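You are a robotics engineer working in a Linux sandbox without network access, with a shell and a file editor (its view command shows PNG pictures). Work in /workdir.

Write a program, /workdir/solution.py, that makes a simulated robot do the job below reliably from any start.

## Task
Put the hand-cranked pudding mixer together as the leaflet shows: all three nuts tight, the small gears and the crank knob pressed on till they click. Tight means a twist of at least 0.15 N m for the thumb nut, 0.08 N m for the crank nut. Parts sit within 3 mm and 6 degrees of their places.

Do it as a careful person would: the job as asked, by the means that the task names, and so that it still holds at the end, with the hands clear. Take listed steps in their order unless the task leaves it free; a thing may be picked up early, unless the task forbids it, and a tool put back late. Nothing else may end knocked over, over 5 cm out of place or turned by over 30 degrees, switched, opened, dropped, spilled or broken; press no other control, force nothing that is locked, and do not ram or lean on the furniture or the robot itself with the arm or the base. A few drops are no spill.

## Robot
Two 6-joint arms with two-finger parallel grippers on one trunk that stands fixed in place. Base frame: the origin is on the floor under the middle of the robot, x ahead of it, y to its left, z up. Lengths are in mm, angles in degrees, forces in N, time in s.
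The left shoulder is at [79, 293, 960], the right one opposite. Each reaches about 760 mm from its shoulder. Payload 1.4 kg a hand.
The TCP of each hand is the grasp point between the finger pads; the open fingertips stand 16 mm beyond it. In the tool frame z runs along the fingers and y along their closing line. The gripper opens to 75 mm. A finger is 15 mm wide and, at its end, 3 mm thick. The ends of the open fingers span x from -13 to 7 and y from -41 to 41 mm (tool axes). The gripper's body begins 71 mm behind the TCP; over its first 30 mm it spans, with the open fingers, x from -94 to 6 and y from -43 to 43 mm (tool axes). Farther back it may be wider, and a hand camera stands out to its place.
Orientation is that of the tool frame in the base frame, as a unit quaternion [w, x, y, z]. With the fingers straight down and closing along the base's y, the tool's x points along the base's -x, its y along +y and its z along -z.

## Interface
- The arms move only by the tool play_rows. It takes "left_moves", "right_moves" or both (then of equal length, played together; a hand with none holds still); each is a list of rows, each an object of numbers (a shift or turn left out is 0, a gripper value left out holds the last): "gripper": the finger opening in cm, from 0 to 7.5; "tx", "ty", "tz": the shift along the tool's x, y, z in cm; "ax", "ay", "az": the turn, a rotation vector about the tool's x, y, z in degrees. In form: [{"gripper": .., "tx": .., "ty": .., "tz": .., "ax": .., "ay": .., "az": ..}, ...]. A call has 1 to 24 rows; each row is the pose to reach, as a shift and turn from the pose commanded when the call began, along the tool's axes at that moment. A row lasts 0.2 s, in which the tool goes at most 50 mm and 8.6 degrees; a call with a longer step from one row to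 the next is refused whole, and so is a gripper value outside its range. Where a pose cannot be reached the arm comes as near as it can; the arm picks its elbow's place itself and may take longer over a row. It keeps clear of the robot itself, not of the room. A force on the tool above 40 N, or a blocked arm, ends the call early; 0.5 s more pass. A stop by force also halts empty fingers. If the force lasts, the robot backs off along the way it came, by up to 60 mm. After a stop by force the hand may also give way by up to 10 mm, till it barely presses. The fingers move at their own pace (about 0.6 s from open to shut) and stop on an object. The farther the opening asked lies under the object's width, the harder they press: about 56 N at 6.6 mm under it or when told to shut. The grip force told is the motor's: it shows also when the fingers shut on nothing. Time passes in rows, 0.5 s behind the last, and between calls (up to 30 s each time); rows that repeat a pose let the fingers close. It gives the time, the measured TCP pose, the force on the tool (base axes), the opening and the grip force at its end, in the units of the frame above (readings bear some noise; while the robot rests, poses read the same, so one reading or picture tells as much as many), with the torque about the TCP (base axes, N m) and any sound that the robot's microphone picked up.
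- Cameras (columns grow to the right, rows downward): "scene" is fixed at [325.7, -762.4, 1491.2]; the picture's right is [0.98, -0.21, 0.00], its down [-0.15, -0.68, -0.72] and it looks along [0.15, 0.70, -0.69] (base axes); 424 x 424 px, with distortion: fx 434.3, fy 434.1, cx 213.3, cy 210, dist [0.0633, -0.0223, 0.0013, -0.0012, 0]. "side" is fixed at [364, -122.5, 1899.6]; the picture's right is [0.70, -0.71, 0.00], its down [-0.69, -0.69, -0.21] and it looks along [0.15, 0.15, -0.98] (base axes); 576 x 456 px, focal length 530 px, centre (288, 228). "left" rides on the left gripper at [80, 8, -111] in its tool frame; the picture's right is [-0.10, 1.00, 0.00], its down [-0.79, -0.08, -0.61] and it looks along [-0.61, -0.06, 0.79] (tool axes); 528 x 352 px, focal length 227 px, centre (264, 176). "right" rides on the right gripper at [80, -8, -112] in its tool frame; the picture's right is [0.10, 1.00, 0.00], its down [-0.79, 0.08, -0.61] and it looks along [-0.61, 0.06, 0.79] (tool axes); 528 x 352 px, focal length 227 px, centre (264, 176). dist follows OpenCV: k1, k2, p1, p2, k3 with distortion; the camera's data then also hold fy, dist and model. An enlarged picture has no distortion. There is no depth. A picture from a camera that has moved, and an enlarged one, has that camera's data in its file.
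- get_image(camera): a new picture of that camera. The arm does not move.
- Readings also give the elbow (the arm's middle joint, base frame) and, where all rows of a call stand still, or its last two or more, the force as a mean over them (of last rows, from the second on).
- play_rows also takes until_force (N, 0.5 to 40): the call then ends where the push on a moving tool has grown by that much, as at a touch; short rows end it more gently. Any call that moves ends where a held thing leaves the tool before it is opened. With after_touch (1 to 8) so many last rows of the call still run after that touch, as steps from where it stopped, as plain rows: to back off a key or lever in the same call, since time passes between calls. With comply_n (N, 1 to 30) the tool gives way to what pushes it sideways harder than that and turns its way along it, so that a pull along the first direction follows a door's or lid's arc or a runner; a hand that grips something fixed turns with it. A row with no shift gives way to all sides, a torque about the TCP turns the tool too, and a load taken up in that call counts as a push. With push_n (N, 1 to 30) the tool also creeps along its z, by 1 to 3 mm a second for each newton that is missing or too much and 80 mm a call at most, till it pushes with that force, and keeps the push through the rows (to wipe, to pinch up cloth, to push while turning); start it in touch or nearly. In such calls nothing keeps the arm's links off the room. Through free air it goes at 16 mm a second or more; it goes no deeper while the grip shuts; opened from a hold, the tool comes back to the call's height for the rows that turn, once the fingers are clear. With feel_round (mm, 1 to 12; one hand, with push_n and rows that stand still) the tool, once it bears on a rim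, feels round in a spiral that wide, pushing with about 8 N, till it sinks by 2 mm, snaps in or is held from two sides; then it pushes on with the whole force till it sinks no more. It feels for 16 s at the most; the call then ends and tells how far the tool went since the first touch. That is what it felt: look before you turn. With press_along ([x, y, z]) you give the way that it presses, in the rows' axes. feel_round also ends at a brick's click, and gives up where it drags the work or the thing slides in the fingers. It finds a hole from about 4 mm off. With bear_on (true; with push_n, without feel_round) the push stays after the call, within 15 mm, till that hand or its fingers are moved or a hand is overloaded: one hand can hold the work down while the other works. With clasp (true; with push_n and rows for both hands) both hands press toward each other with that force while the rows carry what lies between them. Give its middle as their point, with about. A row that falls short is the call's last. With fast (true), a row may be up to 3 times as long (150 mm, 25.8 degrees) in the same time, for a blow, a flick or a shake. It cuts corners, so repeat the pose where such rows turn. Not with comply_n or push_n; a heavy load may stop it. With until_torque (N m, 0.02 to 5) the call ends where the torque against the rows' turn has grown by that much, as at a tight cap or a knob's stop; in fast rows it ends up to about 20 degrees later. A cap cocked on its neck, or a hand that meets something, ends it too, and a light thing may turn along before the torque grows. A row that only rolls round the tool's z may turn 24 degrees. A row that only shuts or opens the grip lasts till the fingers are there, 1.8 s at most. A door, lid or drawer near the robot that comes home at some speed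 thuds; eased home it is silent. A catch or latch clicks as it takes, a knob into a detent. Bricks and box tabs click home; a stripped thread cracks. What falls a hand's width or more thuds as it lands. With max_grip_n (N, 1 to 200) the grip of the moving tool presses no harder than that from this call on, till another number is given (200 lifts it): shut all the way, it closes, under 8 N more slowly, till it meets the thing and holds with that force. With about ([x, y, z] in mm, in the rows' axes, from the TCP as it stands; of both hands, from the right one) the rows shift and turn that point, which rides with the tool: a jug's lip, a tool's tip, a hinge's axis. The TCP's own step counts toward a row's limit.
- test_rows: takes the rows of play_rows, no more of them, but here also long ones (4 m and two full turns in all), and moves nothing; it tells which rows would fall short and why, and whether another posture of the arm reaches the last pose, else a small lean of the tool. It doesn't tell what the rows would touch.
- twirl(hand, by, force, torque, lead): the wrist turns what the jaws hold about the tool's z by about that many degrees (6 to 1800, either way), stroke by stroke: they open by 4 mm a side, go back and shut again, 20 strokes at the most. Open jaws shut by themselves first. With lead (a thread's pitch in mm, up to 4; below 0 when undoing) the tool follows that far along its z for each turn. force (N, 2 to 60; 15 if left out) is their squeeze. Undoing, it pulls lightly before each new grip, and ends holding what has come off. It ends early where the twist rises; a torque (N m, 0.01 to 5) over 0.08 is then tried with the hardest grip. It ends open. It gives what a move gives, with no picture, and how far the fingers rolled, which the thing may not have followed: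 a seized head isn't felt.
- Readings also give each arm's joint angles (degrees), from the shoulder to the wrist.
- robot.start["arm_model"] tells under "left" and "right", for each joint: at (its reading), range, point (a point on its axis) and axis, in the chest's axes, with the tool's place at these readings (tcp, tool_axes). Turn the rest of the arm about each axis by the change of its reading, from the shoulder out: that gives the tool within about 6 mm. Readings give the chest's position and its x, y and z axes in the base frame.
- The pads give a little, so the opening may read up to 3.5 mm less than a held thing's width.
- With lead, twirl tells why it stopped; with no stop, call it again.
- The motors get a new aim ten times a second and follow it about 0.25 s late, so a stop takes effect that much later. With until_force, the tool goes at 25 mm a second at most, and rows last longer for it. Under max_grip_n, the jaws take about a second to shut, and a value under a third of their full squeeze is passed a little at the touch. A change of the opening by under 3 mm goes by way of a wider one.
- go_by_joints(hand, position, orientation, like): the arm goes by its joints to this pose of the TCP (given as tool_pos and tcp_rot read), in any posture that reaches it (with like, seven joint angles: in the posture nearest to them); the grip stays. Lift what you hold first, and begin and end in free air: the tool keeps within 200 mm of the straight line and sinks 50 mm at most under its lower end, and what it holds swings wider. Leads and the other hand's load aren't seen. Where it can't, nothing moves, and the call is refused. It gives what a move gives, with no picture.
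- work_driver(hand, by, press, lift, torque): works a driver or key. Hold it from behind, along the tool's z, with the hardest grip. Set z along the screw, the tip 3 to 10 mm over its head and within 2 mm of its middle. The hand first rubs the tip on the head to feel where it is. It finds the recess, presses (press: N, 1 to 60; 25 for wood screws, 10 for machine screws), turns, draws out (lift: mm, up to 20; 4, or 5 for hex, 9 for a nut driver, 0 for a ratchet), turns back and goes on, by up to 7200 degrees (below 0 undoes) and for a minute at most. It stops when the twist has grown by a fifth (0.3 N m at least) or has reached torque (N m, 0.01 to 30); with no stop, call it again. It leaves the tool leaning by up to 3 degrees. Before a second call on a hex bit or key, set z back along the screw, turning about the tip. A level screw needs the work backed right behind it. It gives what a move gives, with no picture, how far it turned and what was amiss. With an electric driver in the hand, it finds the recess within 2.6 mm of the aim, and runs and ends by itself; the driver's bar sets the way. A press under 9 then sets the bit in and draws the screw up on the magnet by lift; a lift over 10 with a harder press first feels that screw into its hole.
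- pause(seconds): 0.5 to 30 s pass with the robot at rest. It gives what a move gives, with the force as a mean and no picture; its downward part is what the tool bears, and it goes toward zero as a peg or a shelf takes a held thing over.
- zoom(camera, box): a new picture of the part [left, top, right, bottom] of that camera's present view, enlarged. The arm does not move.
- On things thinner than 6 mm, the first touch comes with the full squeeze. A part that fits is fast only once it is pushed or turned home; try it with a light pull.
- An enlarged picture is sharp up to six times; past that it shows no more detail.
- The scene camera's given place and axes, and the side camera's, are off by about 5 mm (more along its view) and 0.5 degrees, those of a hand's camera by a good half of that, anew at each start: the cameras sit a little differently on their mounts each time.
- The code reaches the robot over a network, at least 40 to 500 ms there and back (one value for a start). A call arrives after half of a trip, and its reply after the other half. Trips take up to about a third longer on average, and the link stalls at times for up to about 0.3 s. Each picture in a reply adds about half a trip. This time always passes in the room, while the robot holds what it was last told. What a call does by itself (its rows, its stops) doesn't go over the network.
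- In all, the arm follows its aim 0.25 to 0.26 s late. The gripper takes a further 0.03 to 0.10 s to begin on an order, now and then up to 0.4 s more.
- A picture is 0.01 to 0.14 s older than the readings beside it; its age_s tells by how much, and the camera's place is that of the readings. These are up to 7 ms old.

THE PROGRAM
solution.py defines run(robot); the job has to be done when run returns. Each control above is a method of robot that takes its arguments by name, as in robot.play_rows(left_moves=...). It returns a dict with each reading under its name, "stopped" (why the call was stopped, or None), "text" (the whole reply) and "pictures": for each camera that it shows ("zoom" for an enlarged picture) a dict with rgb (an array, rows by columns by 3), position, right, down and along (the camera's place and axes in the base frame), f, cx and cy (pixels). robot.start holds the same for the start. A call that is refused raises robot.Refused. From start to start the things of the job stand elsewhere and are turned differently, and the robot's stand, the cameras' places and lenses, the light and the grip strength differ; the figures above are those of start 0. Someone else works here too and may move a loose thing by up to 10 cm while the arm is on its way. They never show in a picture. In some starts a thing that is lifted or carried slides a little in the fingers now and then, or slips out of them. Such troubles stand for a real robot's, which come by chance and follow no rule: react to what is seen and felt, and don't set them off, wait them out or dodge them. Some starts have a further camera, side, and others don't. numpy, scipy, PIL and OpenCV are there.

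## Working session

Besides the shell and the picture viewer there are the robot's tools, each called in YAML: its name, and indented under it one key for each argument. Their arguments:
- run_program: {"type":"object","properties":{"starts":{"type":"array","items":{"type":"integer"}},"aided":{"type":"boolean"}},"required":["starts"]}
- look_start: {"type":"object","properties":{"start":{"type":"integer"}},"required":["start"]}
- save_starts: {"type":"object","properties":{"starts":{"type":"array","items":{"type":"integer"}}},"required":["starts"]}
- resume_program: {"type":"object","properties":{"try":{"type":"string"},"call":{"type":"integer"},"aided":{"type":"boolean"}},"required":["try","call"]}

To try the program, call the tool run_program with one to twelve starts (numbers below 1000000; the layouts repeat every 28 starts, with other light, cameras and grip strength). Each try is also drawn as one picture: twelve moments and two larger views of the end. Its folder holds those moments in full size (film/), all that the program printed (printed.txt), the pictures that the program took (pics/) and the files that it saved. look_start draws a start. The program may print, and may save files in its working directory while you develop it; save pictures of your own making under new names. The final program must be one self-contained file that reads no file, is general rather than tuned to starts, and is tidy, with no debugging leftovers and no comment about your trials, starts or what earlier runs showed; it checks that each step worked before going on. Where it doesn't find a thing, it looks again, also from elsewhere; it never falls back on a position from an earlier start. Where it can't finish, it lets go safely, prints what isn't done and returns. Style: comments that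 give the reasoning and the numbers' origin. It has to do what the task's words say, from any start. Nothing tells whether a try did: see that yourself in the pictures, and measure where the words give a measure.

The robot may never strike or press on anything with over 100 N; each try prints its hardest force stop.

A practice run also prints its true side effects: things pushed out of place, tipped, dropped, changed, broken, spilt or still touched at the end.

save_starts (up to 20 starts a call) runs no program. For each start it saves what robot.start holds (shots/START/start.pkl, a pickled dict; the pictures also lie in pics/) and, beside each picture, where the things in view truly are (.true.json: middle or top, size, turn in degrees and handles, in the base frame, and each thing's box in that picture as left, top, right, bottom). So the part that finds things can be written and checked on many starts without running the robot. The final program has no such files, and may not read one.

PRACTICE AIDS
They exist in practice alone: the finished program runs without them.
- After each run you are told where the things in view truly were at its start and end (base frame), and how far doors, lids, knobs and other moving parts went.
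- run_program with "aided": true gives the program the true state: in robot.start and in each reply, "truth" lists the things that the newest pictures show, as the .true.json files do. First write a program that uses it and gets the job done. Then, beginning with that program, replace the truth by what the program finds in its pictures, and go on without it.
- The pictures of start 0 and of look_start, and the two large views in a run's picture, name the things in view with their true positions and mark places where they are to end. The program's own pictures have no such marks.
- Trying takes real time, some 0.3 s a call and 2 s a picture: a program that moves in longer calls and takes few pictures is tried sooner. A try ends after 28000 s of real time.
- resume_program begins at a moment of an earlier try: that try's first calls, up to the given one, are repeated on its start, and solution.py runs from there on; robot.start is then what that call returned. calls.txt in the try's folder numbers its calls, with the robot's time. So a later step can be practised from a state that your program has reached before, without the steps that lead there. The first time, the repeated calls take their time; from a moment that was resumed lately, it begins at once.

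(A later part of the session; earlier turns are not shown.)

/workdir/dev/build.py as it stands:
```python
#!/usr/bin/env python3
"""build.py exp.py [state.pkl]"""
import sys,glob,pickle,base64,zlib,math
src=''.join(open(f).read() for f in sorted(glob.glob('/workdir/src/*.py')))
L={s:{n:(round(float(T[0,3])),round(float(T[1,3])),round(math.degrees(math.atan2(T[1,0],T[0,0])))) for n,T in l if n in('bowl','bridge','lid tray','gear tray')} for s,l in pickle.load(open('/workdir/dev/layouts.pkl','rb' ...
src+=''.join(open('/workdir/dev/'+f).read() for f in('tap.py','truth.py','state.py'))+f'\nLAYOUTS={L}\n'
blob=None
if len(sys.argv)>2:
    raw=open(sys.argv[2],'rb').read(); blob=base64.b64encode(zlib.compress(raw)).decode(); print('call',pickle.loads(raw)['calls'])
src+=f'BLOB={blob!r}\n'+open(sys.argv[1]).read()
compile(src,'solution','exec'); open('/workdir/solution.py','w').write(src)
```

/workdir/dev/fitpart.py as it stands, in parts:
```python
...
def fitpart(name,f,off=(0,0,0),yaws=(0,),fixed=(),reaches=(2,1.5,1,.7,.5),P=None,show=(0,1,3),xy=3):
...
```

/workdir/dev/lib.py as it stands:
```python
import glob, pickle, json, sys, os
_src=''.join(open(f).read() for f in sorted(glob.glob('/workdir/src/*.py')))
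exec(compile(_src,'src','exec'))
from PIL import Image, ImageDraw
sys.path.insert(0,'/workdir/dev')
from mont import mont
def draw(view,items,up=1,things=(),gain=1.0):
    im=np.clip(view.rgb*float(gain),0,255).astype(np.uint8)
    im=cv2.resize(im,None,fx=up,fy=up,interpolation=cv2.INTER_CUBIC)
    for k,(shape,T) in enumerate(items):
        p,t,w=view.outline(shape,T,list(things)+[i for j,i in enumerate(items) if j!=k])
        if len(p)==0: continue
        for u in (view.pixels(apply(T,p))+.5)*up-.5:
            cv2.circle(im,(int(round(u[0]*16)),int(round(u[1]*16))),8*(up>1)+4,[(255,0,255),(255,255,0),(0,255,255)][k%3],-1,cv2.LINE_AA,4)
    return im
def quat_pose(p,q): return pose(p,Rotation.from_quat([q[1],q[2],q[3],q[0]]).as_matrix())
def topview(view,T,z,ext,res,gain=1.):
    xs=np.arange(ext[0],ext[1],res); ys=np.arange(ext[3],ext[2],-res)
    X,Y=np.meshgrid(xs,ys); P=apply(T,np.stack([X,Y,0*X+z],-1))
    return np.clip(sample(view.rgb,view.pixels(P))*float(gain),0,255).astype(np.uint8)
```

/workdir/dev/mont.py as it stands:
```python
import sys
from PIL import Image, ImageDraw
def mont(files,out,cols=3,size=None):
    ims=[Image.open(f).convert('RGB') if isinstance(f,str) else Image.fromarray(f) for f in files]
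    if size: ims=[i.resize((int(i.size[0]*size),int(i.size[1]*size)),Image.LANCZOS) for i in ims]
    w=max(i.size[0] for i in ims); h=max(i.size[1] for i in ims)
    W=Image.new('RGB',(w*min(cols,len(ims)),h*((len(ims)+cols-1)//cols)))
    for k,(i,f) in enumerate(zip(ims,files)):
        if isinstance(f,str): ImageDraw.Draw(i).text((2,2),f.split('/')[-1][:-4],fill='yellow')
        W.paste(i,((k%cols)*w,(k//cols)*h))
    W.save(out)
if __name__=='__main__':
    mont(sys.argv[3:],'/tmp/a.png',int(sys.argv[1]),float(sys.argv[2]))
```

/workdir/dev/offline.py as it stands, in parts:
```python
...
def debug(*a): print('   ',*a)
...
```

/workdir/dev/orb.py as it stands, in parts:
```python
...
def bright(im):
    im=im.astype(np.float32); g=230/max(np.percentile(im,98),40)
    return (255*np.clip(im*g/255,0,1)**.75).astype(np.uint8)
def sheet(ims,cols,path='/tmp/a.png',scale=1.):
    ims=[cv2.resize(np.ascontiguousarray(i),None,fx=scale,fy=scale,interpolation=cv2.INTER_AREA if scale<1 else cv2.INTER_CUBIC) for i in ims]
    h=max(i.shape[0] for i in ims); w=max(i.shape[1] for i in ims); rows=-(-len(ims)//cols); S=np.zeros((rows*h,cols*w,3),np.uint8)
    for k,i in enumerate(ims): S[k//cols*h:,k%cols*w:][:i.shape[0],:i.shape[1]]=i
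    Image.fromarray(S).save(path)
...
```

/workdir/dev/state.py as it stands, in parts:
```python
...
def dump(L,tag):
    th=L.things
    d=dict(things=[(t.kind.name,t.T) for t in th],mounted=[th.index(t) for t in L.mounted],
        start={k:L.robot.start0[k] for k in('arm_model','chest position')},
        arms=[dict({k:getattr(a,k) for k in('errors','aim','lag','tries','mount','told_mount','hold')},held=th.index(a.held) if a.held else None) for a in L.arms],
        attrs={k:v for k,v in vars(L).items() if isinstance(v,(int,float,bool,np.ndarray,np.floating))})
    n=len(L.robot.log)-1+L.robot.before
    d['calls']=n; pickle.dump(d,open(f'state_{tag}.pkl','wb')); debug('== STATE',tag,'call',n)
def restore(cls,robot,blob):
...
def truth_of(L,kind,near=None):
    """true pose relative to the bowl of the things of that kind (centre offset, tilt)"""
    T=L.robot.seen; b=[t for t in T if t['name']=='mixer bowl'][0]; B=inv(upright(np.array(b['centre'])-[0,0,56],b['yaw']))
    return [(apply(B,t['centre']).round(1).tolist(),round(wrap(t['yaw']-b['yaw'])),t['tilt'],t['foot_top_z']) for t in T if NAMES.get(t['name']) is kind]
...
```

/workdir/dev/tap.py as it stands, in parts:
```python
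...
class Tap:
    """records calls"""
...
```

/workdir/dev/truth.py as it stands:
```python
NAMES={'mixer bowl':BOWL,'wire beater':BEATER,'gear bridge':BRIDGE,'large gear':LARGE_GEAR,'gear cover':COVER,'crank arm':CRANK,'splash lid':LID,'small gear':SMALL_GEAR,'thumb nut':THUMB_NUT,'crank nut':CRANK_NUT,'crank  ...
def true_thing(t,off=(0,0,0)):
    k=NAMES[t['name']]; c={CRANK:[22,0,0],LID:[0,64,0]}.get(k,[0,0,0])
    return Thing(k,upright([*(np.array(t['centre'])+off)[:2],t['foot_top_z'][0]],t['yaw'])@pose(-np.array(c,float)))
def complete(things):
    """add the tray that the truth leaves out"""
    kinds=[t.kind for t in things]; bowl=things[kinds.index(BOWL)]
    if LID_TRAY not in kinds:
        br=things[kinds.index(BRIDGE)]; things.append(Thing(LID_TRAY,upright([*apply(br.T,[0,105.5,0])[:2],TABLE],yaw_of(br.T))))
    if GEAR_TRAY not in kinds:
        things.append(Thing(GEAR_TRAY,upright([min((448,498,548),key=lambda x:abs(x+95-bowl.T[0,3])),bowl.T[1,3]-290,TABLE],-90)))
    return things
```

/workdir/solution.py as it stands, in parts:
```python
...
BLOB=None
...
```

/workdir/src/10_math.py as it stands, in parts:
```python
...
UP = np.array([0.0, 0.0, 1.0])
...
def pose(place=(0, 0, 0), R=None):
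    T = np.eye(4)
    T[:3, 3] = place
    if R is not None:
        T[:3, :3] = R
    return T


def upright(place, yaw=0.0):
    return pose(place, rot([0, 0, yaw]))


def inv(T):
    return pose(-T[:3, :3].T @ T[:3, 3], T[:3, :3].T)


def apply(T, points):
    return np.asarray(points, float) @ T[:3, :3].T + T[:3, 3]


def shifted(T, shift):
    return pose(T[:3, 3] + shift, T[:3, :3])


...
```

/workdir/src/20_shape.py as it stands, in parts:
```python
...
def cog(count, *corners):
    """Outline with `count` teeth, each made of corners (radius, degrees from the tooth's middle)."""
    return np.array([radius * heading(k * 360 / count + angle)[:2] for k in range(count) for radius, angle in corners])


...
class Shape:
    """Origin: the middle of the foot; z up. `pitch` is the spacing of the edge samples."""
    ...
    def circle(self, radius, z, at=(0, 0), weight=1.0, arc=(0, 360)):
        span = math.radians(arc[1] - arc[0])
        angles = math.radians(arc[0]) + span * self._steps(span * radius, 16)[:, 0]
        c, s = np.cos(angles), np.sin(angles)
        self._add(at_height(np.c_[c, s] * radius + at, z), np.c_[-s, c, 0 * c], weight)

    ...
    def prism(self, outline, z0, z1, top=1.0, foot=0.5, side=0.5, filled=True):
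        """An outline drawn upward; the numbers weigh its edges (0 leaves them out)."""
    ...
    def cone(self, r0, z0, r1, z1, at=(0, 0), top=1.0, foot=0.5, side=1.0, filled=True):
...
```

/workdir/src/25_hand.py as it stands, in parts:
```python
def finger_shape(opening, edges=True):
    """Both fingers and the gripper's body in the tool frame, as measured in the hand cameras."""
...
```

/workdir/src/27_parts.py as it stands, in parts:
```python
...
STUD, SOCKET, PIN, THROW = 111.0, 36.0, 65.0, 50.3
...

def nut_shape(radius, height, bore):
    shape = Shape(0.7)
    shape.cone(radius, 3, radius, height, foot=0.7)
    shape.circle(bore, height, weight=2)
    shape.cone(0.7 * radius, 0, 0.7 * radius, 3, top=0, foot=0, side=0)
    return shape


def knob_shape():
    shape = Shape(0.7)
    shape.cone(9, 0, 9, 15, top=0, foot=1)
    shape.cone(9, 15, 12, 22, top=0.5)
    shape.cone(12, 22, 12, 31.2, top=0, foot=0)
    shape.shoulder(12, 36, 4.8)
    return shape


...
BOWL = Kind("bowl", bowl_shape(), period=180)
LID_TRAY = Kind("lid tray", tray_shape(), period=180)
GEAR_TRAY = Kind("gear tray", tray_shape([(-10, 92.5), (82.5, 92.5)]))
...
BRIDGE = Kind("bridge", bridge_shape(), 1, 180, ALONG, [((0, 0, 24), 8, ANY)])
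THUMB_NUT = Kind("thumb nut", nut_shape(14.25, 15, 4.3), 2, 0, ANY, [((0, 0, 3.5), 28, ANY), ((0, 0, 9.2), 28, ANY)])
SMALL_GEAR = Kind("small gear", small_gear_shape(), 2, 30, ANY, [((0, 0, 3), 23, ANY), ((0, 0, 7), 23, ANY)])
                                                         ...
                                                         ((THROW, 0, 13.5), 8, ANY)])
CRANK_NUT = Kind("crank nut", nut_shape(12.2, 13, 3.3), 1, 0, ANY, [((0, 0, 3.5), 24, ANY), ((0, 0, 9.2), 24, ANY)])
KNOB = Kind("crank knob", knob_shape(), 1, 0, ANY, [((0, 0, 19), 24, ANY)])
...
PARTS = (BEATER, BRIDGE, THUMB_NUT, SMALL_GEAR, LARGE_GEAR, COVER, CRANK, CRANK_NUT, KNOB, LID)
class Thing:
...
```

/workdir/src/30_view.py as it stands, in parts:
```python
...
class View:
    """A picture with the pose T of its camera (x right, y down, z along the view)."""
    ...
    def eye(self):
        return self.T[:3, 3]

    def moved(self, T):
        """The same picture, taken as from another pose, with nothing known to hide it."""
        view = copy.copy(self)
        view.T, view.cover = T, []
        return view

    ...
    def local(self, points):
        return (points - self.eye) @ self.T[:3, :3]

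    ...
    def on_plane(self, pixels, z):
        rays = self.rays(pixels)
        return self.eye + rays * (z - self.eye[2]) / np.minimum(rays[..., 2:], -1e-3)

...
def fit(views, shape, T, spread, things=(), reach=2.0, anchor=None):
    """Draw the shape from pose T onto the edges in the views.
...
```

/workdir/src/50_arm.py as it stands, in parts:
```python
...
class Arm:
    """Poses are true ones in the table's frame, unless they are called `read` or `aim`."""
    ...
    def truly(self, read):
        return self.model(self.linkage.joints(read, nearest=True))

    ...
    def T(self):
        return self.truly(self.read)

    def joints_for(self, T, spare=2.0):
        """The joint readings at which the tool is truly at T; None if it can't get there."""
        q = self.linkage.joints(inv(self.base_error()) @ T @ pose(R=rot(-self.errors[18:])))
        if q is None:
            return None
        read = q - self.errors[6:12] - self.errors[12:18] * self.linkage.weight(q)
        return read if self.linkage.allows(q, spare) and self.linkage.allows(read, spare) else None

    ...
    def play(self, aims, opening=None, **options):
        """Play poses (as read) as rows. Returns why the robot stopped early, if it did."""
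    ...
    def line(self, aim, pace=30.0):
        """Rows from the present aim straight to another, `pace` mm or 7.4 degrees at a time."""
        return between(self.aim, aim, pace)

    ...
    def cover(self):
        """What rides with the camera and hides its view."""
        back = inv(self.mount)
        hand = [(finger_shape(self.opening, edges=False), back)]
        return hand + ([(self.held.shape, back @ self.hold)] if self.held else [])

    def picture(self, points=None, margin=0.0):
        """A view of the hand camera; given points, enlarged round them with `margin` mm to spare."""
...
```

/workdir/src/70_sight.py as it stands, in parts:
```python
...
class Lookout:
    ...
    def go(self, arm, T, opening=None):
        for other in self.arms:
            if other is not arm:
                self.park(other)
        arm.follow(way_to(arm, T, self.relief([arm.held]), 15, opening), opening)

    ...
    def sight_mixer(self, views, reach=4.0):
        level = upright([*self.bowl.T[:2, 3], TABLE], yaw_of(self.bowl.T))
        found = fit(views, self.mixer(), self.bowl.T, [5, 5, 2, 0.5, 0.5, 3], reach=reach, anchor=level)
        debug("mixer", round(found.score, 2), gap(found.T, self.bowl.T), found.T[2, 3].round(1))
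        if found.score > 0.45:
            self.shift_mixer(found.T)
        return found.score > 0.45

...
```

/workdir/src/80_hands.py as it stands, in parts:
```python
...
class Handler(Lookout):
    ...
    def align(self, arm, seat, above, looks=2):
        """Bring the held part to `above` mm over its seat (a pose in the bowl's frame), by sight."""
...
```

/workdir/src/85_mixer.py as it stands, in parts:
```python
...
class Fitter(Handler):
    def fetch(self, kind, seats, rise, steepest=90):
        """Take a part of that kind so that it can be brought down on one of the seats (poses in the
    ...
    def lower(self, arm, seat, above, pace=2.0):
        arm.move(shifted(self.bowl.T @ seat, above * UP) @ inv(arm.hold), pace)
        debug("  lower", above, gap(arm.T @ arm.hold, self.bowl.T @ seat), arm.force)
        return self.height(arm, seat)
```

View /workdir/runs/016_start2/film.png

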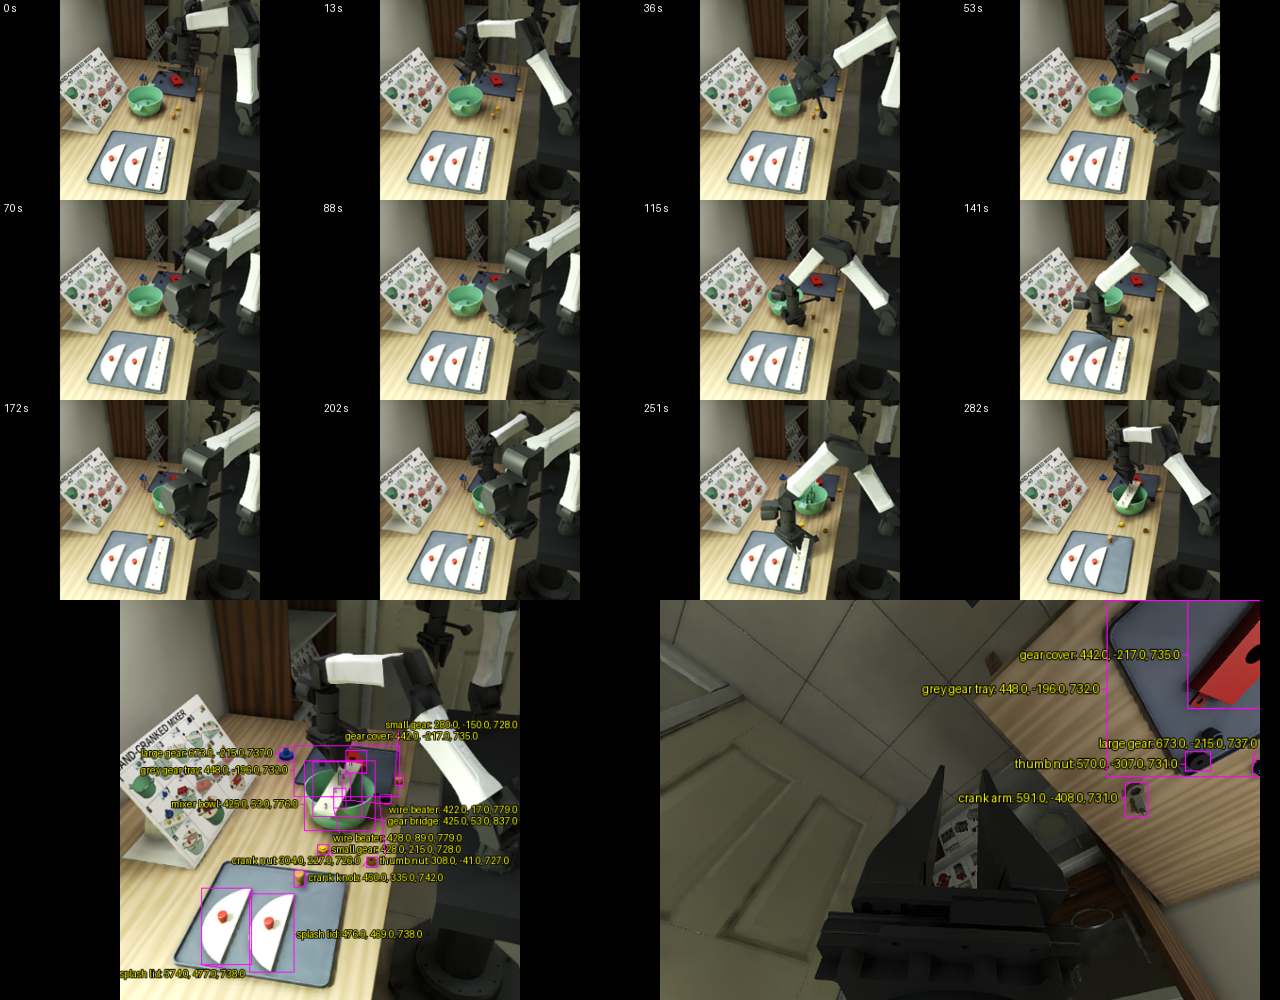

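```bash
cd /workdir; cat > dev/e3.py <<'EOF'
def run(robot):
    robot=Tap(robot); L=restore(Fitter,robot,BLOB)
    seats=[pose([w*STUD,0,98]) for w in(1,-1)]
    arm,grip,seat=L.fetch(THUMB_NUT,seats,30,10)
    debug('seat',seat[:3,3],'q',arm.joints_for(L.bowl.T@seat@inv(arm.hold)))
    L.go(arm,shifted(L.bowl.T@seat,26*UP)@inv(arm.hold))
    L.align(arm,seat,18); dump(L,'nut_aligned')
    for h in(13,10,7,4):
        L.lower(arm,seat,h); arm.picture(apply(arm.T@arm.hold,arm.held.shape.corners),12); debug('true',truth_of(L,THUMB_NUT))
    dump(L,'nut_on')
EOF
python3 dev/build.py dev/e3.py runs/016_start2/state_bridge.pkl
```

```text
call 177
```

resume_program:
  try: "016_start2"
  call: 177
  aided: true

```text
start 2: the program ran to its end; ended at 317 s after 30 calls; force stops 0; side effects: hw nut1 is still touched; picture: runs/017_start2/film.png
truly, at the start (base frame, mm): mixer bowl middle [549.0, 99.0, 776.0], turned -90.0 degrees; wire beater middle [616.0, -82.0, 772.0], turned -59.0 degrees; wire beater middle [322.0, -326.0, 776.0], turned -131.0 degrees; gear bridge middle [382.0, 428.0, 751.0], turned -85.0 degrees; large gear middle [673.0, -215.0, 737.0], turned -26.0 degrees; gear cover middle [442.0, -217.0, 735.0], turned 117.0 degrees; crank arm middle [591.0, -408.0, 731.0], turned -11.0 degrees; splash lid middle [476.0, 469.0, 738.0], turned -85.0 degrees; splash lid middle [574.0, 477.0, 738.0], turned -85.0 degrees; small gear middle [280.0, -150.0, 728.0], turned 27.0 degrees; small gear middle [375.0, 66.0, 728.0], turned -178.0 degrees; thumb nut middle [570.0, -307.0, 731.0], turned -76.0 degrees; thumb nut middle [308.0, -41.0, 727.0], turned 119.0 degrees; crank nut middle [304.0, 227.0, 726.0], turned 118.0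 degrees; crank knob middle [383.0, 146.0, 738.0], turned -130.0 degrees; grey gear tray middle [448.0, -196.0, 732.0], turned -90.0 degrees
truly, at the end (base frame, mm): mixer bowl middle [425.0, 53.0, 776.0], turned -95.0 degrees; wire beater middle [428.0, 89.0, 779.0], turned -19.0 degrees; wire beater middle [422.0, 17.0, 779.0], turned -169.0 degrees; gear bridge middle [425.0, 53.0, 837.0], turned -94.0 degrees; large gear middle [673.0, -215.0, 737.0], turned -26.0 degrees; gear cover middle [442.0, -217.0, 735.0], turned 117.0 degrees; crank arm middle [591.0, -408.0, 731.0], turned -11.0 degrees; splash lid middle [476.0, 469.0, 738.0], turned -85.0 degrees; splash lid middle [574.0, 477.0, 738.0], turned -85.0 degrees; small gear middle [280.0, -150.0, 728.0], turned 27.0 degrees; small gear middle [428.0, 215.0, 728.0], turned -73.0 degrees; thumb nut middle [570.0, -307.0, 731.0], turned -76.0 degrees; thumb nut middle [432.0, 165.0, 839.0], turned -169.0 degrees; crank nut middle [304.0, 227.0, 726.0], turned 118.0 degrees; crank knob middle [450.0, 335.0, 742.0], turned -40.0 degrees; grey lid tray middle [487.0, 437.0, 726.0], turned -85.0 degrees
```

```bash
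cd /workdir; cat runs/017*/debug.txt | cut -c1-250; ls runs/017*/pics
```

```text
FETCH thumb nut [302. -35. 720.] left 0 1.4
look thumb nut 0.65 [ 1.34 -1.29 -0.06  0.29 -0.25 -0.  ]
down [-0.83 -0.1   0.73  0.15  0.08 -0.14]
look thumb nut 0.7 [-0.89 -0.44  0.37  0.13  0.25  0.  ]
shut [ 0.35  0.64  0.27  0.15 -0.08 -0.14] 26.7 57.1
held 0.66 [-1.12 -0.5   1.7   1.18 -0.67 -0.01] 26.7
seat [-111.    0.   98.] q [-19.94  42.41  78.39  58.95  89.68  -1.77]
held 0.67 [-0.55 -0.12  0.83 -0.21 -0.26 -0.01] 26.7
mixer 0.72 [-0.28 -0.28 -0.55  0.06  0.06 -0.04] 721.3
align [-0.71  0.8  -0.08  0.14 -0.14  0.07] [ 0.07  0.5   0.92 -0.33 -0.02 -0.36]
held 0.66 [ 0.06  0.02 -0.03  0.17  0.1   0.  ] 26.7
mixer 0.73 [-0.07 -0.03 -0.02 -0.07  0.02 -0.07] 721.3
align [-1.01 -0.33  0.47  0.09  0.01  0.12] [-0.05  0.4   1.04 -0.27 -0.13 -0.3 ]
align [-0.45 -0.37  1.25  0.19  0.03  0.1 ] [-0.15  0.28  1.35 -0.22 -0.13 -0.28]
== STATE nut_aligned call 199
  lower 13 [ 0.25 -0.56 13.46  0.19  0.03  0.23] [ 0.  -0.3  1.4]
true [([346.0, 175.8, 11.0], 19, 0, [724.0, 739.0]), ([-111.2, -2.7, 123.0], -74, 1, [835.0, 851.0])]
  lower 10 [-0.45 -0.26 11.06  0.19  0.03  0.23] [ 0.4 -0.6  1.1]
true [([346.0, 175.8, 11.0], 19, 0, [724.0, 739.0]), ([-112.2, -2.8, 120.0], -74, 1, [832.0, 848.0])]
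  lower 7 [-0.29 -0.35  9.67  0.21  0.14  0.23] [-2.5  1.6  5.4]
true [([346.0, 175.8, 11.0], 19, 0, [724.0, 739.0]), ([-112.2, -2.8, 119.0], -74, 1, [832.0, 847.0])]
  lower 4 [-0.62 -0.54  9.17  0.22  0.26  0.1 ] [ 1.   0.4 10.5]
true [([346.0, 175.8, 11.0], 19, 0, [724.0, 739.0]), ([-112.2, -2.8, 119.0], -74, 1, [831.0, 847.0])]
== STATE nut_on call 207
212_zoom.json
212_zoom.png
214_left.json
214_left.png
215_right.json
215_right.png
218_zoom.json
218_zoom.png
221_zoom.json
221_zoom.png
225_zoom.json
225_zoom.png
229_left.json
229_left.png
230_zoom.json
230_zoom.png
233_left.json
233_left.png
234_zoom.json
234_zoom.png
238_zoom.json
238_zoom.png
240_zoom.json
240_zoom.png
242_zoom.json
242_zoom.png
244_zoom.json
244_zoom.png
```

```bash
cd /workdir; python3 dev/mont.py 2 1.4 runs/017_start2/pics/{221,225,234,244}_zoom.png
```

```text
(no output)
```

View /tmp/a.png

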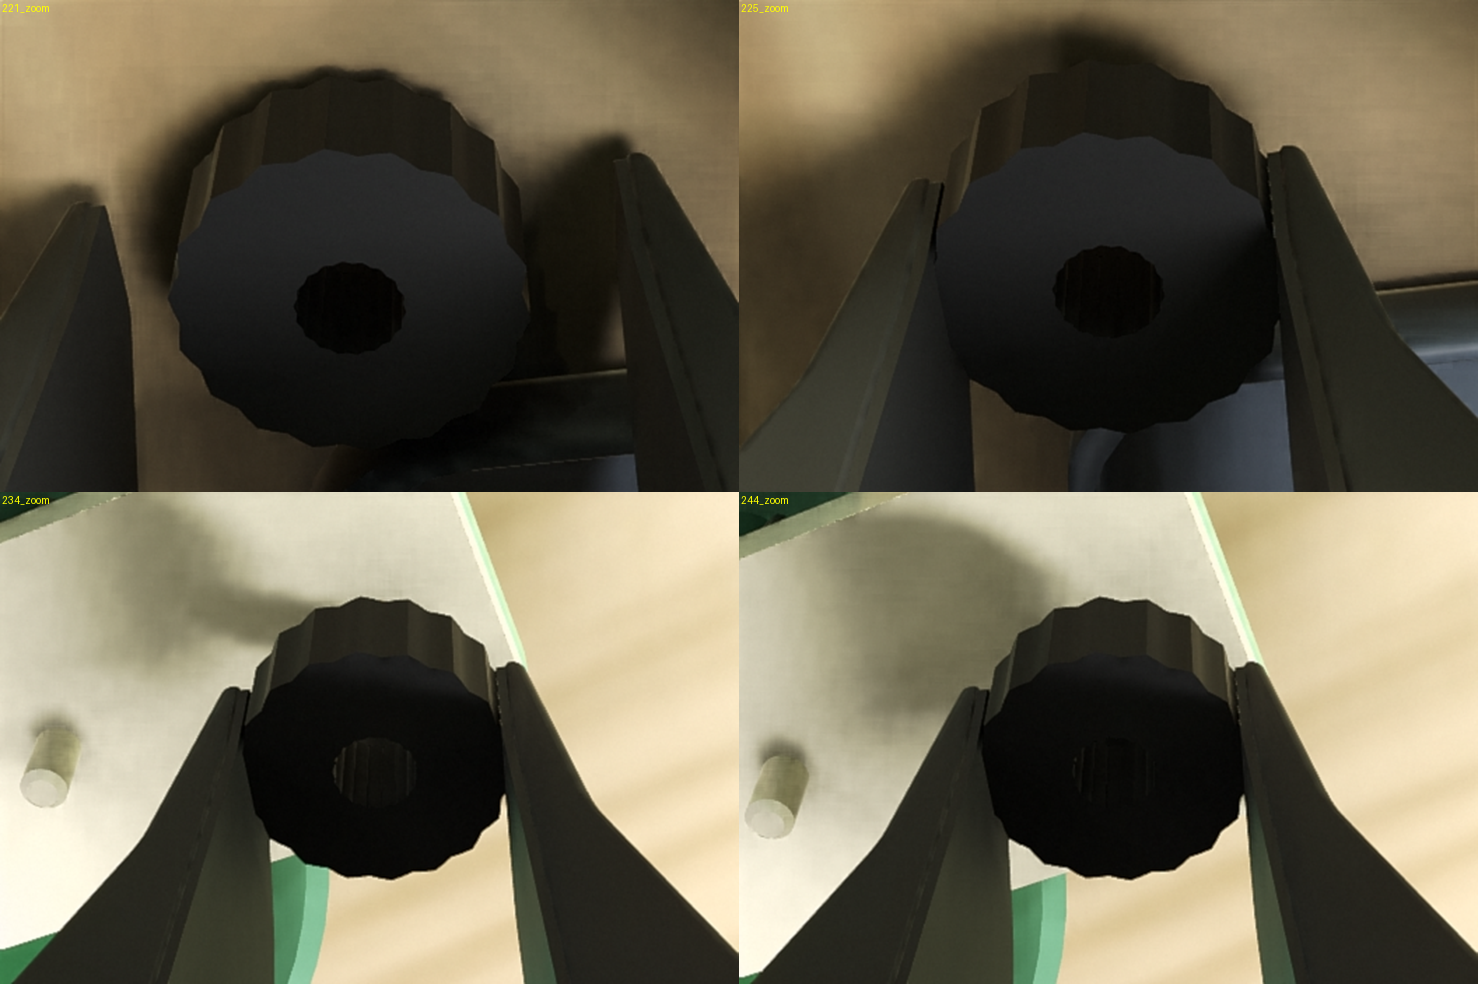

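```bash
cd /workdir; cat dev/fitpart.py dev/orb.py; cat runs/017_start2/pics/221_zoom.json
```

```text
exec(open('/workdir/dev/orb.py').read()); exec(open('/workdir/dev/shapes1.py').read())
def fitpart(name,f,off=(0,0,0),yaws=(0,),fixed=(),reaches=(2,1.5,1,.7,.5),P=None,show=(0,1,3),xy=3):
    P={**defaults(f),**(P or {})}; S=f(**P); groups=[]; first=None
    for T,vs,t in orbits(name):
        if name=='wire beater' and len(vs)==6 and t['centre'][0]==383: vs=vs[:2]
        T0=T@pose(off)
        cands=[]
        for y in yaws:
            G=T0@upright([0,0,0],y); e=[v.outline(S,G) for v in vs]
            PP=poses_at(G[0,3]+np.arange(-xy,xy+.1,1),G[1,3]+np.arange(-xy,xy+.1,1),[G[2,3]],[yaw_of(G)])
            sc=sum(v.agreement(x,PP,1) for v,x in zip(vs,e)); cands.append((sc.max(),y,PP[sc.argmax()]))
        _,y,G=max(cands,key=lambda c:c[0]); G=fit(vs,S,G,[3,3,1,.1,.1,5],reach=2).T; print(name,'yaw',y,gap(G,T0))
        for v in vs: groups.append(dict(T=G,anchor=G,spread=[1.2,1.2,.7,.2,.2,.3],obs=[(v,0,())]))
    P=bundle(lambda k,P:f(**P),P,[k for k in P if k not in fixed],groups,reaches)
    S=f(**P); out=[]
    for k in show:
        g=groups[k]; v=g['obs'][0][0]; vv=copy.copy(v); vv.rgb=bright(v.rgb); im=draw(vv,[(S,g['T'])],2)
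        c=S.corners; mid=(c.min(0)+c.max(0))/2; r=np.linalg.norm((c-mid)[:,:2],axis=1).max()
        out.append(crop(v,im,g['T']@pose([mid[0],mid[1],0]),r,c[:,2].max(),360,2))
    return P,out
exec(open('/workdir/dev/lib.py').read()); exec(open('/workdir/dev/ba.py').read())
np.set_printoptions(suppress=True,linewidth=250,precision=2)
def orbits(name,runs=None):
    """[(truth pose, [views])]"""
    res=[]
    for f in sorted(glob.glob('/workdir/runs/*/out.pkl')):
        if runs and not any(r in f for r in runs): continue
        out=pickle.load(open(f,'rb'))
        if not isinstance(out,dict) or 'off' not in out: continue
        O=[o for o in out['orbit'] if o[2]['name']==name]
        if not O: continue
        t=O[0][2]; T=upright([*(np.array(t['centre'])+out['off'])[:2],t['foot_top_z'][0]],t['yaw'])
        vs=[View(p,None,[(finger_shape(75,False),inv(out['mount'][h]))]) for h,p,_ in O]
        res.append((T,vs,t))
    return res
def upr(v,im):
    """turn the picture so that up is up"""
    return im[::-1,::-1] if v.T[2,1]>0 else im
def bright(im):
    im=im.astype(np.float32); g=230/max(np.percentile(im,98),40)
    return (255*np.clip(im*g/255,0,1)**.75).astype(np.uint8)
def sheet(ims,cols,path='/tmp/a.png',scale=1.):
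    ims=[cv2.resize(np.ascontiguousarray(i),None,fx=scale,fy=scale,interpolation=cv2.INTER_AREA if scale<1 else cv2.INTER_CUBIC) for i in ims]
    h=max(i.shape[0] for i in ims); w=max(i.shape[1] for i in ims); rows=-(-len(ims)//cols); S=np.zeros((rows*h,cols*w,3),np.uint8)
    for k,i in enumerate(ims): S[k//cols*h:,k%cols*w:][:i.shape[0],:i.shape[1]]=i
    Image.fromarray(S).save(path)
def crop(v,im,T,r,h,size=260,up=1):
    c=(v.pixels(apply(T,[0,0,h/2]))+.5)*up; s=v.scale(T[:3,3])*math.hypot(r,h/2)*1.1*up; k=size/2/s
    return upr(v,cv2.warpAffine(im,np.array([[k,0,size/2-k*c[0]],[0,k,size/2-k*c[1]]]),(size,size),flags=cv2.INTER_CUBIC))
{"position": [314.3, 38.0, 850.0], "right": [0.9947, -0.1003, -0.0213], "down": [-0.0641, -0.7702, 0.6345], "along": [-0.0801, -0.6298, -0.7726], "f": 1263.1, "cx": 294.6, "cy": 301.1, "age_s": 0.126}
```

```bash
cd /workdir; cat > /tmp/nutwarp.py <<'EOF'
exec(open('/workdir/dev/orb.py').read())
def load(path):
    d=json.load(open(path+'.json')); d['rgb']=np.array(Image.open(path+'.png').convert('RGB')); return View(d)
ims=[]
for n in (221,234):
    v=load(f'/workdir/runs/017_start2/pics/{n}_zoom')
    # true camera: tilt known only approx; use calibrated arm
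    st=pickle.load(open('/workdir/runs/017_start2/state_nut_on.pkl','rb'))
    r=type('R',(),{})(); r.start=pickle.load(open('/workdir/shots/2/start.pkl','rb')); a=Arm(r,'left'); vars(a).update(st['arms'][0])
    v.T=a.truly(v.told@inv(a.told_mount))@a.mount
    c=v.on_plane(np.array([[250,218] if n==221 else [268,200]]),735 if n==221 else 854)[0]
    print(c, v.local(c))
    im=topview(v,pose(c),0,(-17,17,-17,17),0.05)
    ims.append((255*np.clip(im/70.,0,1)**.7).astype(np.uint8))
sheet(ims,2)
EOF
python3 /tmp/nutwarp.py
```

```text
[302.08 -36.73 735.  ] [ -4.94  -9.25 141.44]
[423.97 168.98 854.  ] [ -4.02  -9.17 141.79]
```

View /tmp/a.png

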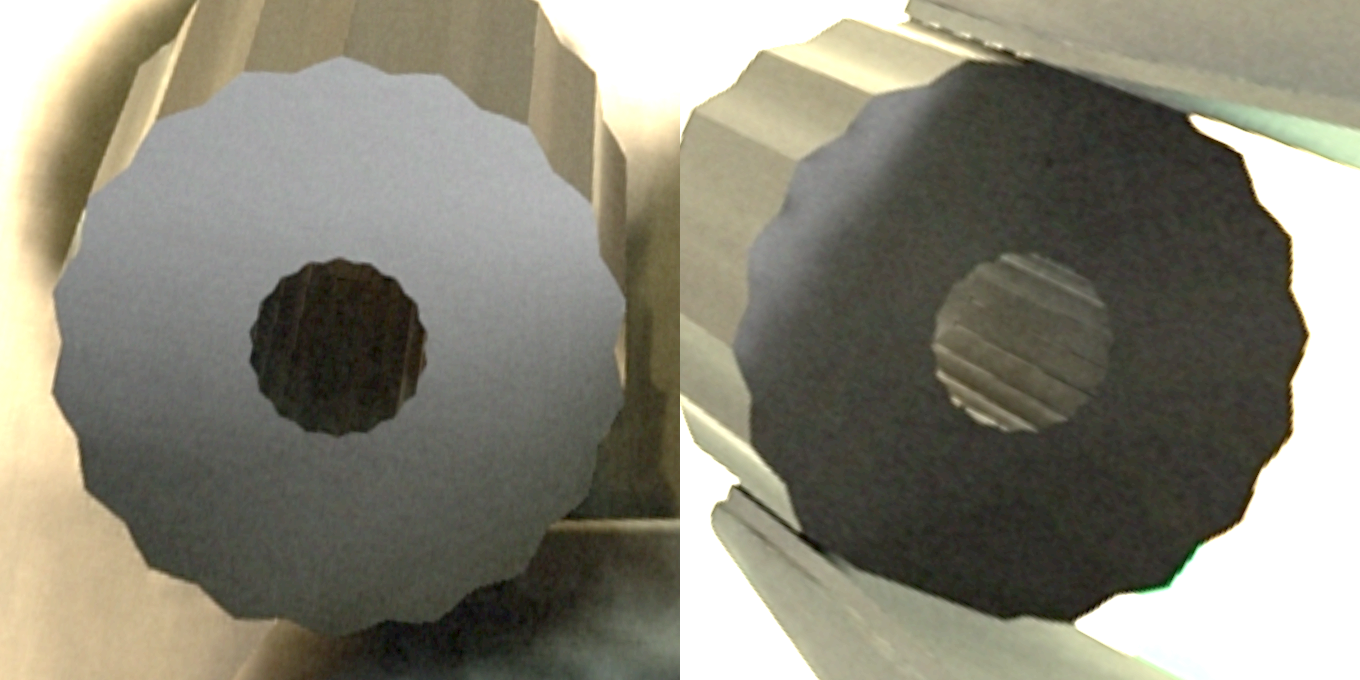

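```bash
cd /workdir; cat > /tmp/nutfit.py <<'EOF'
exec(open('/workdir/dev/fitpart.py').read())
def nut(N):
  def f(r=14.25,d=0.25,h=15.,b=4.35,z0=3.):
    s=Shape(0.6)
    o=cog(N,(r+d,0),(r-d,180/N))
    s.prism(o,z0,h,foot=0.7,side=0,filled=False)
    s.cone(r-d,z0,r-d,h,top=0,foot=0,side=0)
    for c in o[::2]: s.line([*c,z0],[*c,h],0.15)
    s.circle(b,h,weight=2)
    return s
  return f
ims=[]
for name,P in(('thumb nut',{}),('crank nut',dict(r=12.2,h=13.,b=3.3,d=.21))):
    for N in (18,):
        P,out=fitpart(name,nut(N),yaws=(0,4,8,12,16),P=P,reaches=(1,.7,.5,.4),show=(0,1,3,6)); print(name,N,P); ims+=out
sheet(ims,4)
EOF
python3 /tmp/nutfit.py 2>&1 | tail -30
```

```text
thumb nut yaw 8 [ 1.19 -1.93 -1.83 -0.16  0.17 10.28]
thumb nut yaw 12 [ 2.15 -1.81 -3.   -0.03  0.   13.96]
1 0.576; 0.7 0.72; 0.5 0.745; 0.4 0.751; 
r=14.20, d=0.32, h=15.59(±0.6), b=4.33, z0=3.54(±0.6)
thumb nut 18 {'r': 14.199074177750992, 'd': 0.32229720988706234, 'h': 15.589058935475657, 'b': 4.331065871493194, 'z0': 3.540788268837011}
crank nut yaw 8 [-1.53 -1.24 -0.29 -0.27  0.16  9.05]
1 0.797; 0.7 0.852; 0.5 0.853; 0.4 0.854; 
r=12.09, d=0.26, h=12.96(±0.6), b=3.25, z0=2.91(±0.6)
Traceback (most recent call last):
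  File "/tmp/nutfit.py", line 15, in <module>
    P,out=fitpart(name,nut(N),yaws=(0,4,8,12,16),P=P,reaches=(1,.7,.5,.4),show=(0,1,3,6)); print(name,N,P); ims+=out
          ~~~~~~~^^^^^^^^^^^^^^^^^^^^^^^^^^^^^^^^^^^^^^^^^^^^^^^^^^^^^^^^^^^^^^^^^^^^^^^^
  File "<string>", line 17, in fitpart
IndexError: list index out of range
```

View /tmp/a.png

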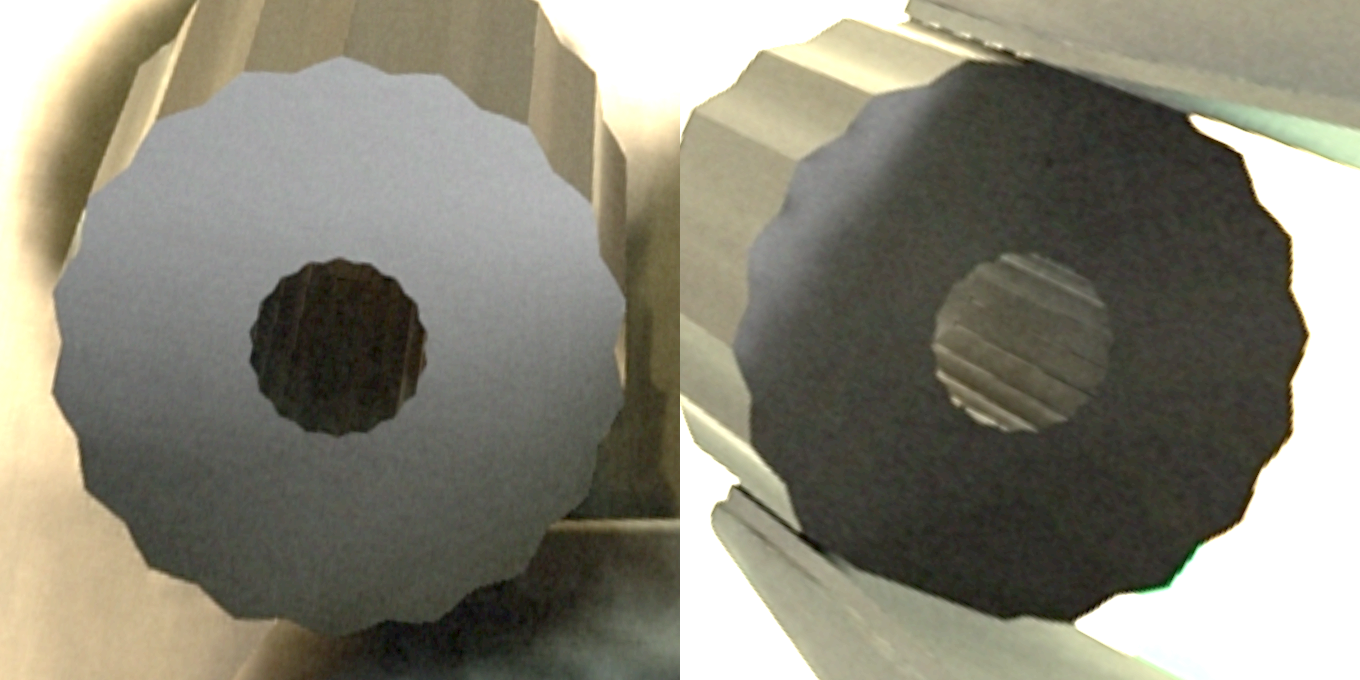

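```bash
cd /workdir; cat > dev/pics.py <<'EOF'
exec(open('/workdir/dev/orb.py').read())
KK={k.name:k for k in PARTS+(BOWL,LID_TRAY,GEAR_TRAY)}
def load(path):
    d=json.load(open(path+'.json')); d['rgb']=np.array(Image.open(path+'.png').convert('RGB')); return View(d)
def world(path,start,cls=Fitter):
    st=pickle.load(open(path,'rb')); r=type('R',(),{})(); r.start=pickle.load(open(f'/workdir/shots/{start}/start.pkl','rb')); r.start.update(st['start'])
    L=cls(r); L.things=[Thing(KK[n],T) for n,T in st['things']]; L.mounted=[L.things[i] for i in st['mounted']]
    L.bowl=[t for t in L.things if t.kind is BOWL][0]; vars(L).update(st['attrs'])
    for a,s in zip(L.arms,st['arms']):
        vars(a).update(s); a.held=None if s['held'] is None else L.things[s['held']]
    return L
def view_of(a,path,opening):
    v=load(path); a.read=v.told@inv(a.told_mount); a.opening=opening; v.T=a.T@a.mount; v.cover=a.cover(); return v
def debug(*a): print(*a)
EOF
cat > /tmp/n2.py <<'EOF'
exec(open('/workdir/dev/pics.py').read())
def nut(r=14.2,d=0.32,h=15.,b=4.33,z0=3.,N=18):
    s=Shape(0.6)
    o=cog(N,(r+d,0),(r-d,180/N))
    s.prism(o,z0,h,foot=0.7,side=0,filled=False)
    s.cone(r-d,z0,r-d,h,top=0,foot=0,side=0)
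    for c in o[::2]: s.line([*c,z0],[*c,h],0.15)
    s.circle(b,h,weight=2)
    return s
R='/workdir/runs/017_start2/'
L=world(R+'state_nut_on.pkl',2); a=L.arms[0]; H0=a.hold
print('hold',H0[:3,3])
ims=[]
for n in(225,230,234,244):
    v=view_of(a,R+f'pics/{n}_zoom',26.7); vv=v.moved(a.mount); fing=[(finger_shape(28.3,False),np.eye(4))]
    for r in(14.0,14.2):
        S=nut(r=r,d=.3,b=4.33*r/14.2)
        best=max((fit([vv],S,H0@upright([0,0,0],y),[4,4,4,2,2,5],fing,1.5) for y in range(0,20,4)),key=lambda f:f.score)
        best=fit([vv],S,best.T,[4,4,4,2,2,5],fing,.7)
        print(n,r,round(best.score,2),best.T[:3,3],'in bowl',(inv(L.bowl.T)@a.T@best.T)[:3,3],'tilt',(a.T@best.T)[:2,2]*57.3, np.sqrt(np.diag(np.linalg.inv(best.info+1e-6*np.eye(6)))))
    vv.rgb=bright(vv.rgb); ims.append(draw(vv,[(S,best.T)],2,fing)[:,200:900])
sheet(ims,2)
EOF
python3 /tmp/n2.py
```

```text
hold [-1.31 -0.6  22.28]
225 14.0 0.72 [ 0.9  -0.05 18.96] in bowl [ 101.83 -108.62   12.5 ] tilt [0.56 0.04] [0.13 0.06 0.16 0.23 0.22 0.25]
225 14.2 0.73 [-0.03 -0.17 20.42] in bowl [ 102.75 -108.68   11.03] tilt [ 0.42 -0.15] [0.13 0.06 0.17 0.24 0.22 0.25]
230 14.0 0.72 [ 0.55 -0.09 19.51] in bowl [-112.61   -2.57  118.9 ] tilt [ 0.05 -0.74] [0.13 0.06 0.16 0.23 0.22 0.24]
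230 14.2 0.74 [-0.33 -0.21 20.92] in bowl [-112.3    -1.76  117.48] tilt [ 0.24 -0.94] [0.13 0.06 0.16 0.23 0.22 0.24]
234 14.0 0.72 [ 0.54 -0.1  19.53] in bowl [-111.5    -2.64  119.24] tilt [ 0.11 -0.73] [0.13 0.06 0.16 0.23 0.22 0.24]
234 14.2 0.73 [-0.29 -0.17 20.88] in bowl [-111.25   -1.85  117.89] tilt [ 0.26 -1.09] [0.13 0.06 0.16 0.23 0.22 0.24]
244 14.0 0.61 [ 0.54 -0.11 19.57] in bowl [-111.61   -1.95  110.66] tilt [ 0.39 -0.74] [0.13 0.06 0.16 0.23 0.22 0.24]
244 14.2 0.62 [-0.3  -0.18 20.92] in bowl [-111.36   -1.17  109.29] tilt [ 0.53 -1.11] [0.13 0.06 0.17 0.24 0.22 0.24]
```

View /tmp/a.png

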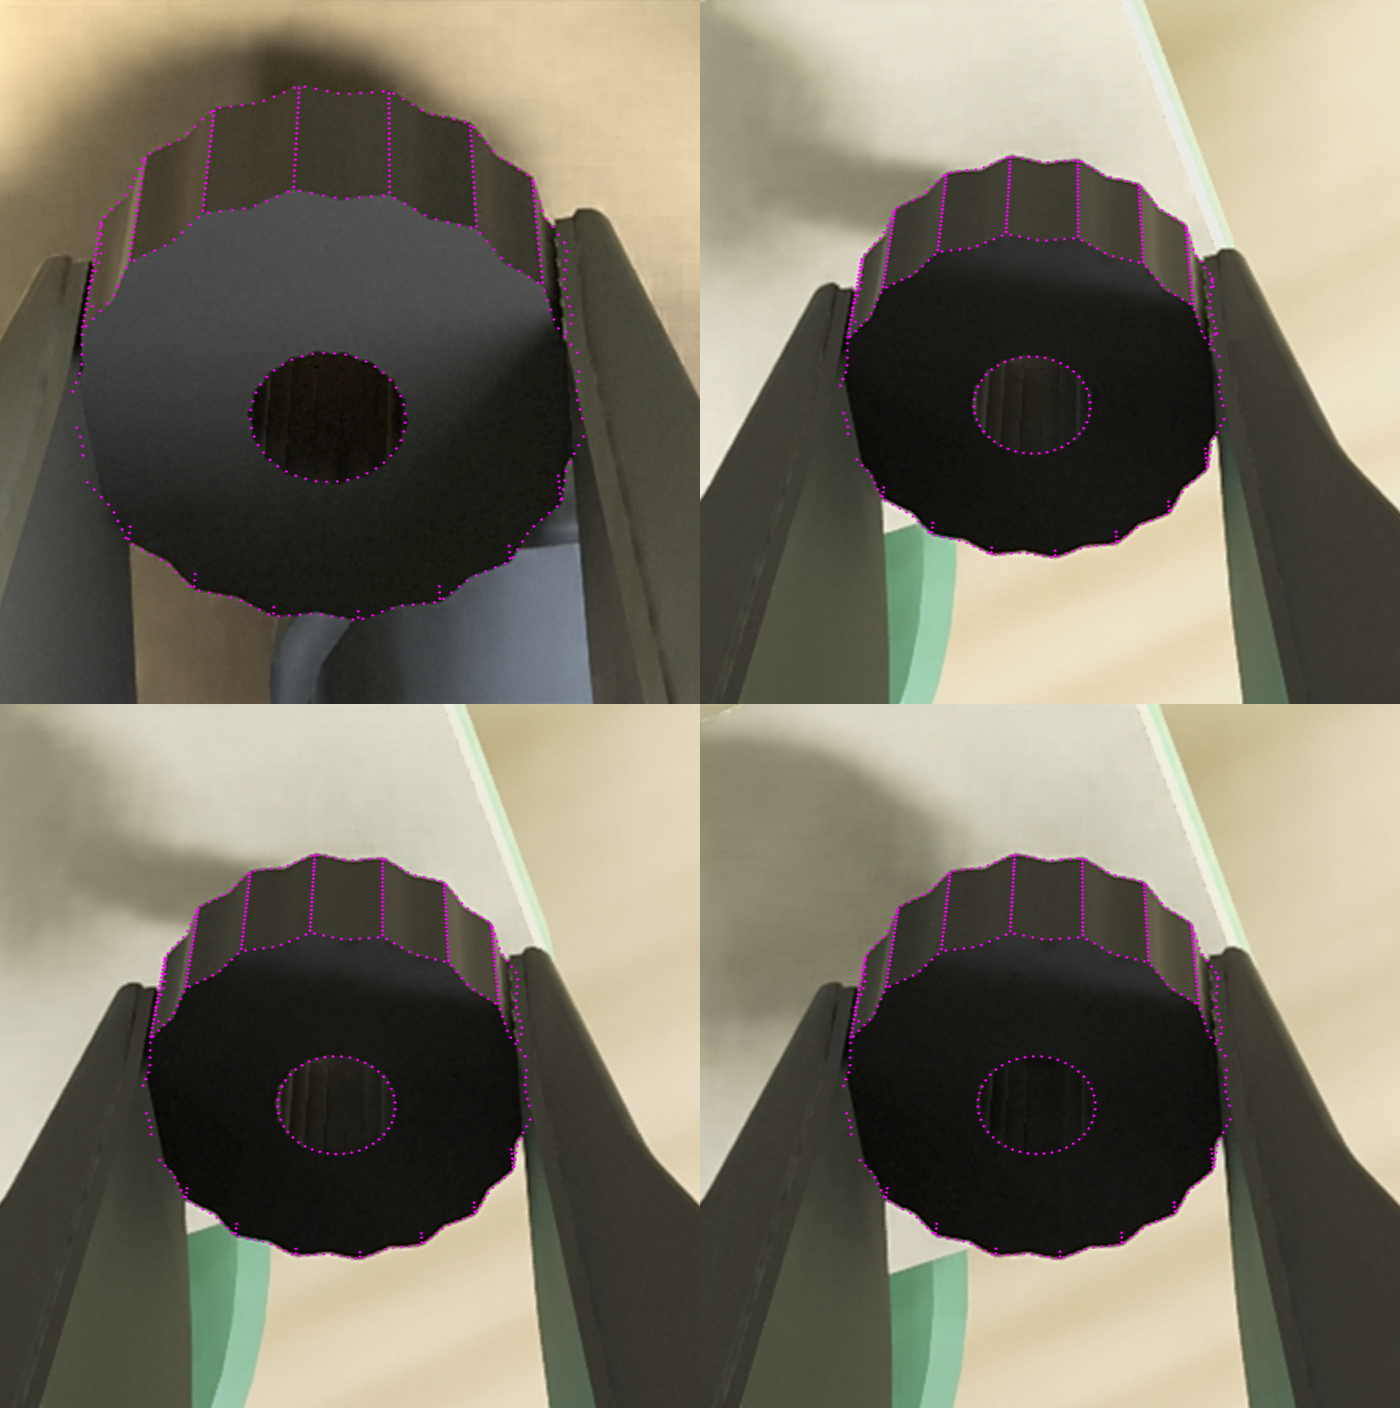

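```bash
cd /workdir; python3 - <<'EOF'
import re
p='src/27_parts.py'; s=open(p).read()
a=s.index('def nut_shape'); b=s.index('def knob_shape')
s=s[:a]+'''def nut_shape(radius, height, bore):
    shape = Shape(0.6)
    flutes = cog(18, (1.021 * radius, 0), (0.979 * radius, 10))
    shape.prism(flutes, 3, height, foot=0.7, side=0, filled=False)
    for corner in flutes[::2]:
        shape.line([*corner, 3], [*corner, height], 0.15)
    shape.cone(0.99 * radius, 3, 0.99 * radius, height, top=0, foot=0, side=0)
    shape.circle(bore, height, weight=2)
    shape.cone(0.7 * radius, 0, 0.7 * radius, 3, top=0, foot=0, side=0)
    return shape


'''+s[b:]
s=s.replace('nut_shape(14.25, 15, 4.3), 2, 0,','nut_shape(14, 15, 4.27), 2, 20,').replace('nut_shape(12.2, 13, 3.3), 1, 0,','nut_shape(12, 13, 3.23), 1, 20,')
open(p,'w').write(s)
EOF
cat > dev/e3.py <<'EOF'
def run(robot):
    robot=Tap(robot); L=restore(Fitter,robot,BLOB)
    arm=[a for a in L.arms if a.held][0]; kind=arm.held.kind
    rel=lambda:(inv(L.bowl.T)@arm.T@arm.hold)[:3,3]
    debug('start',rel(),arm.force)
    down=arm.T[:3,:3].T@-UP
    arm.play([arm.aim]*2,push_n=6,feel_round=4,press_along=down.round(3).tolist())
    debug(arm.reply['text'])
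    debug('after',rel(),arm.force)
    v=arm.picture(); debug('true',truth_of(L,kind),[t for t in robot.seen if 'bowl' in t['name']])
    L.sight_mixer([v]); debug('after',rel(),arm.force)
    dump(L,'felt')
EOF
python3 dev/build.py dev/e3.py runs/017_start2/state_nut_on.pkl
```

```text
call 207
```

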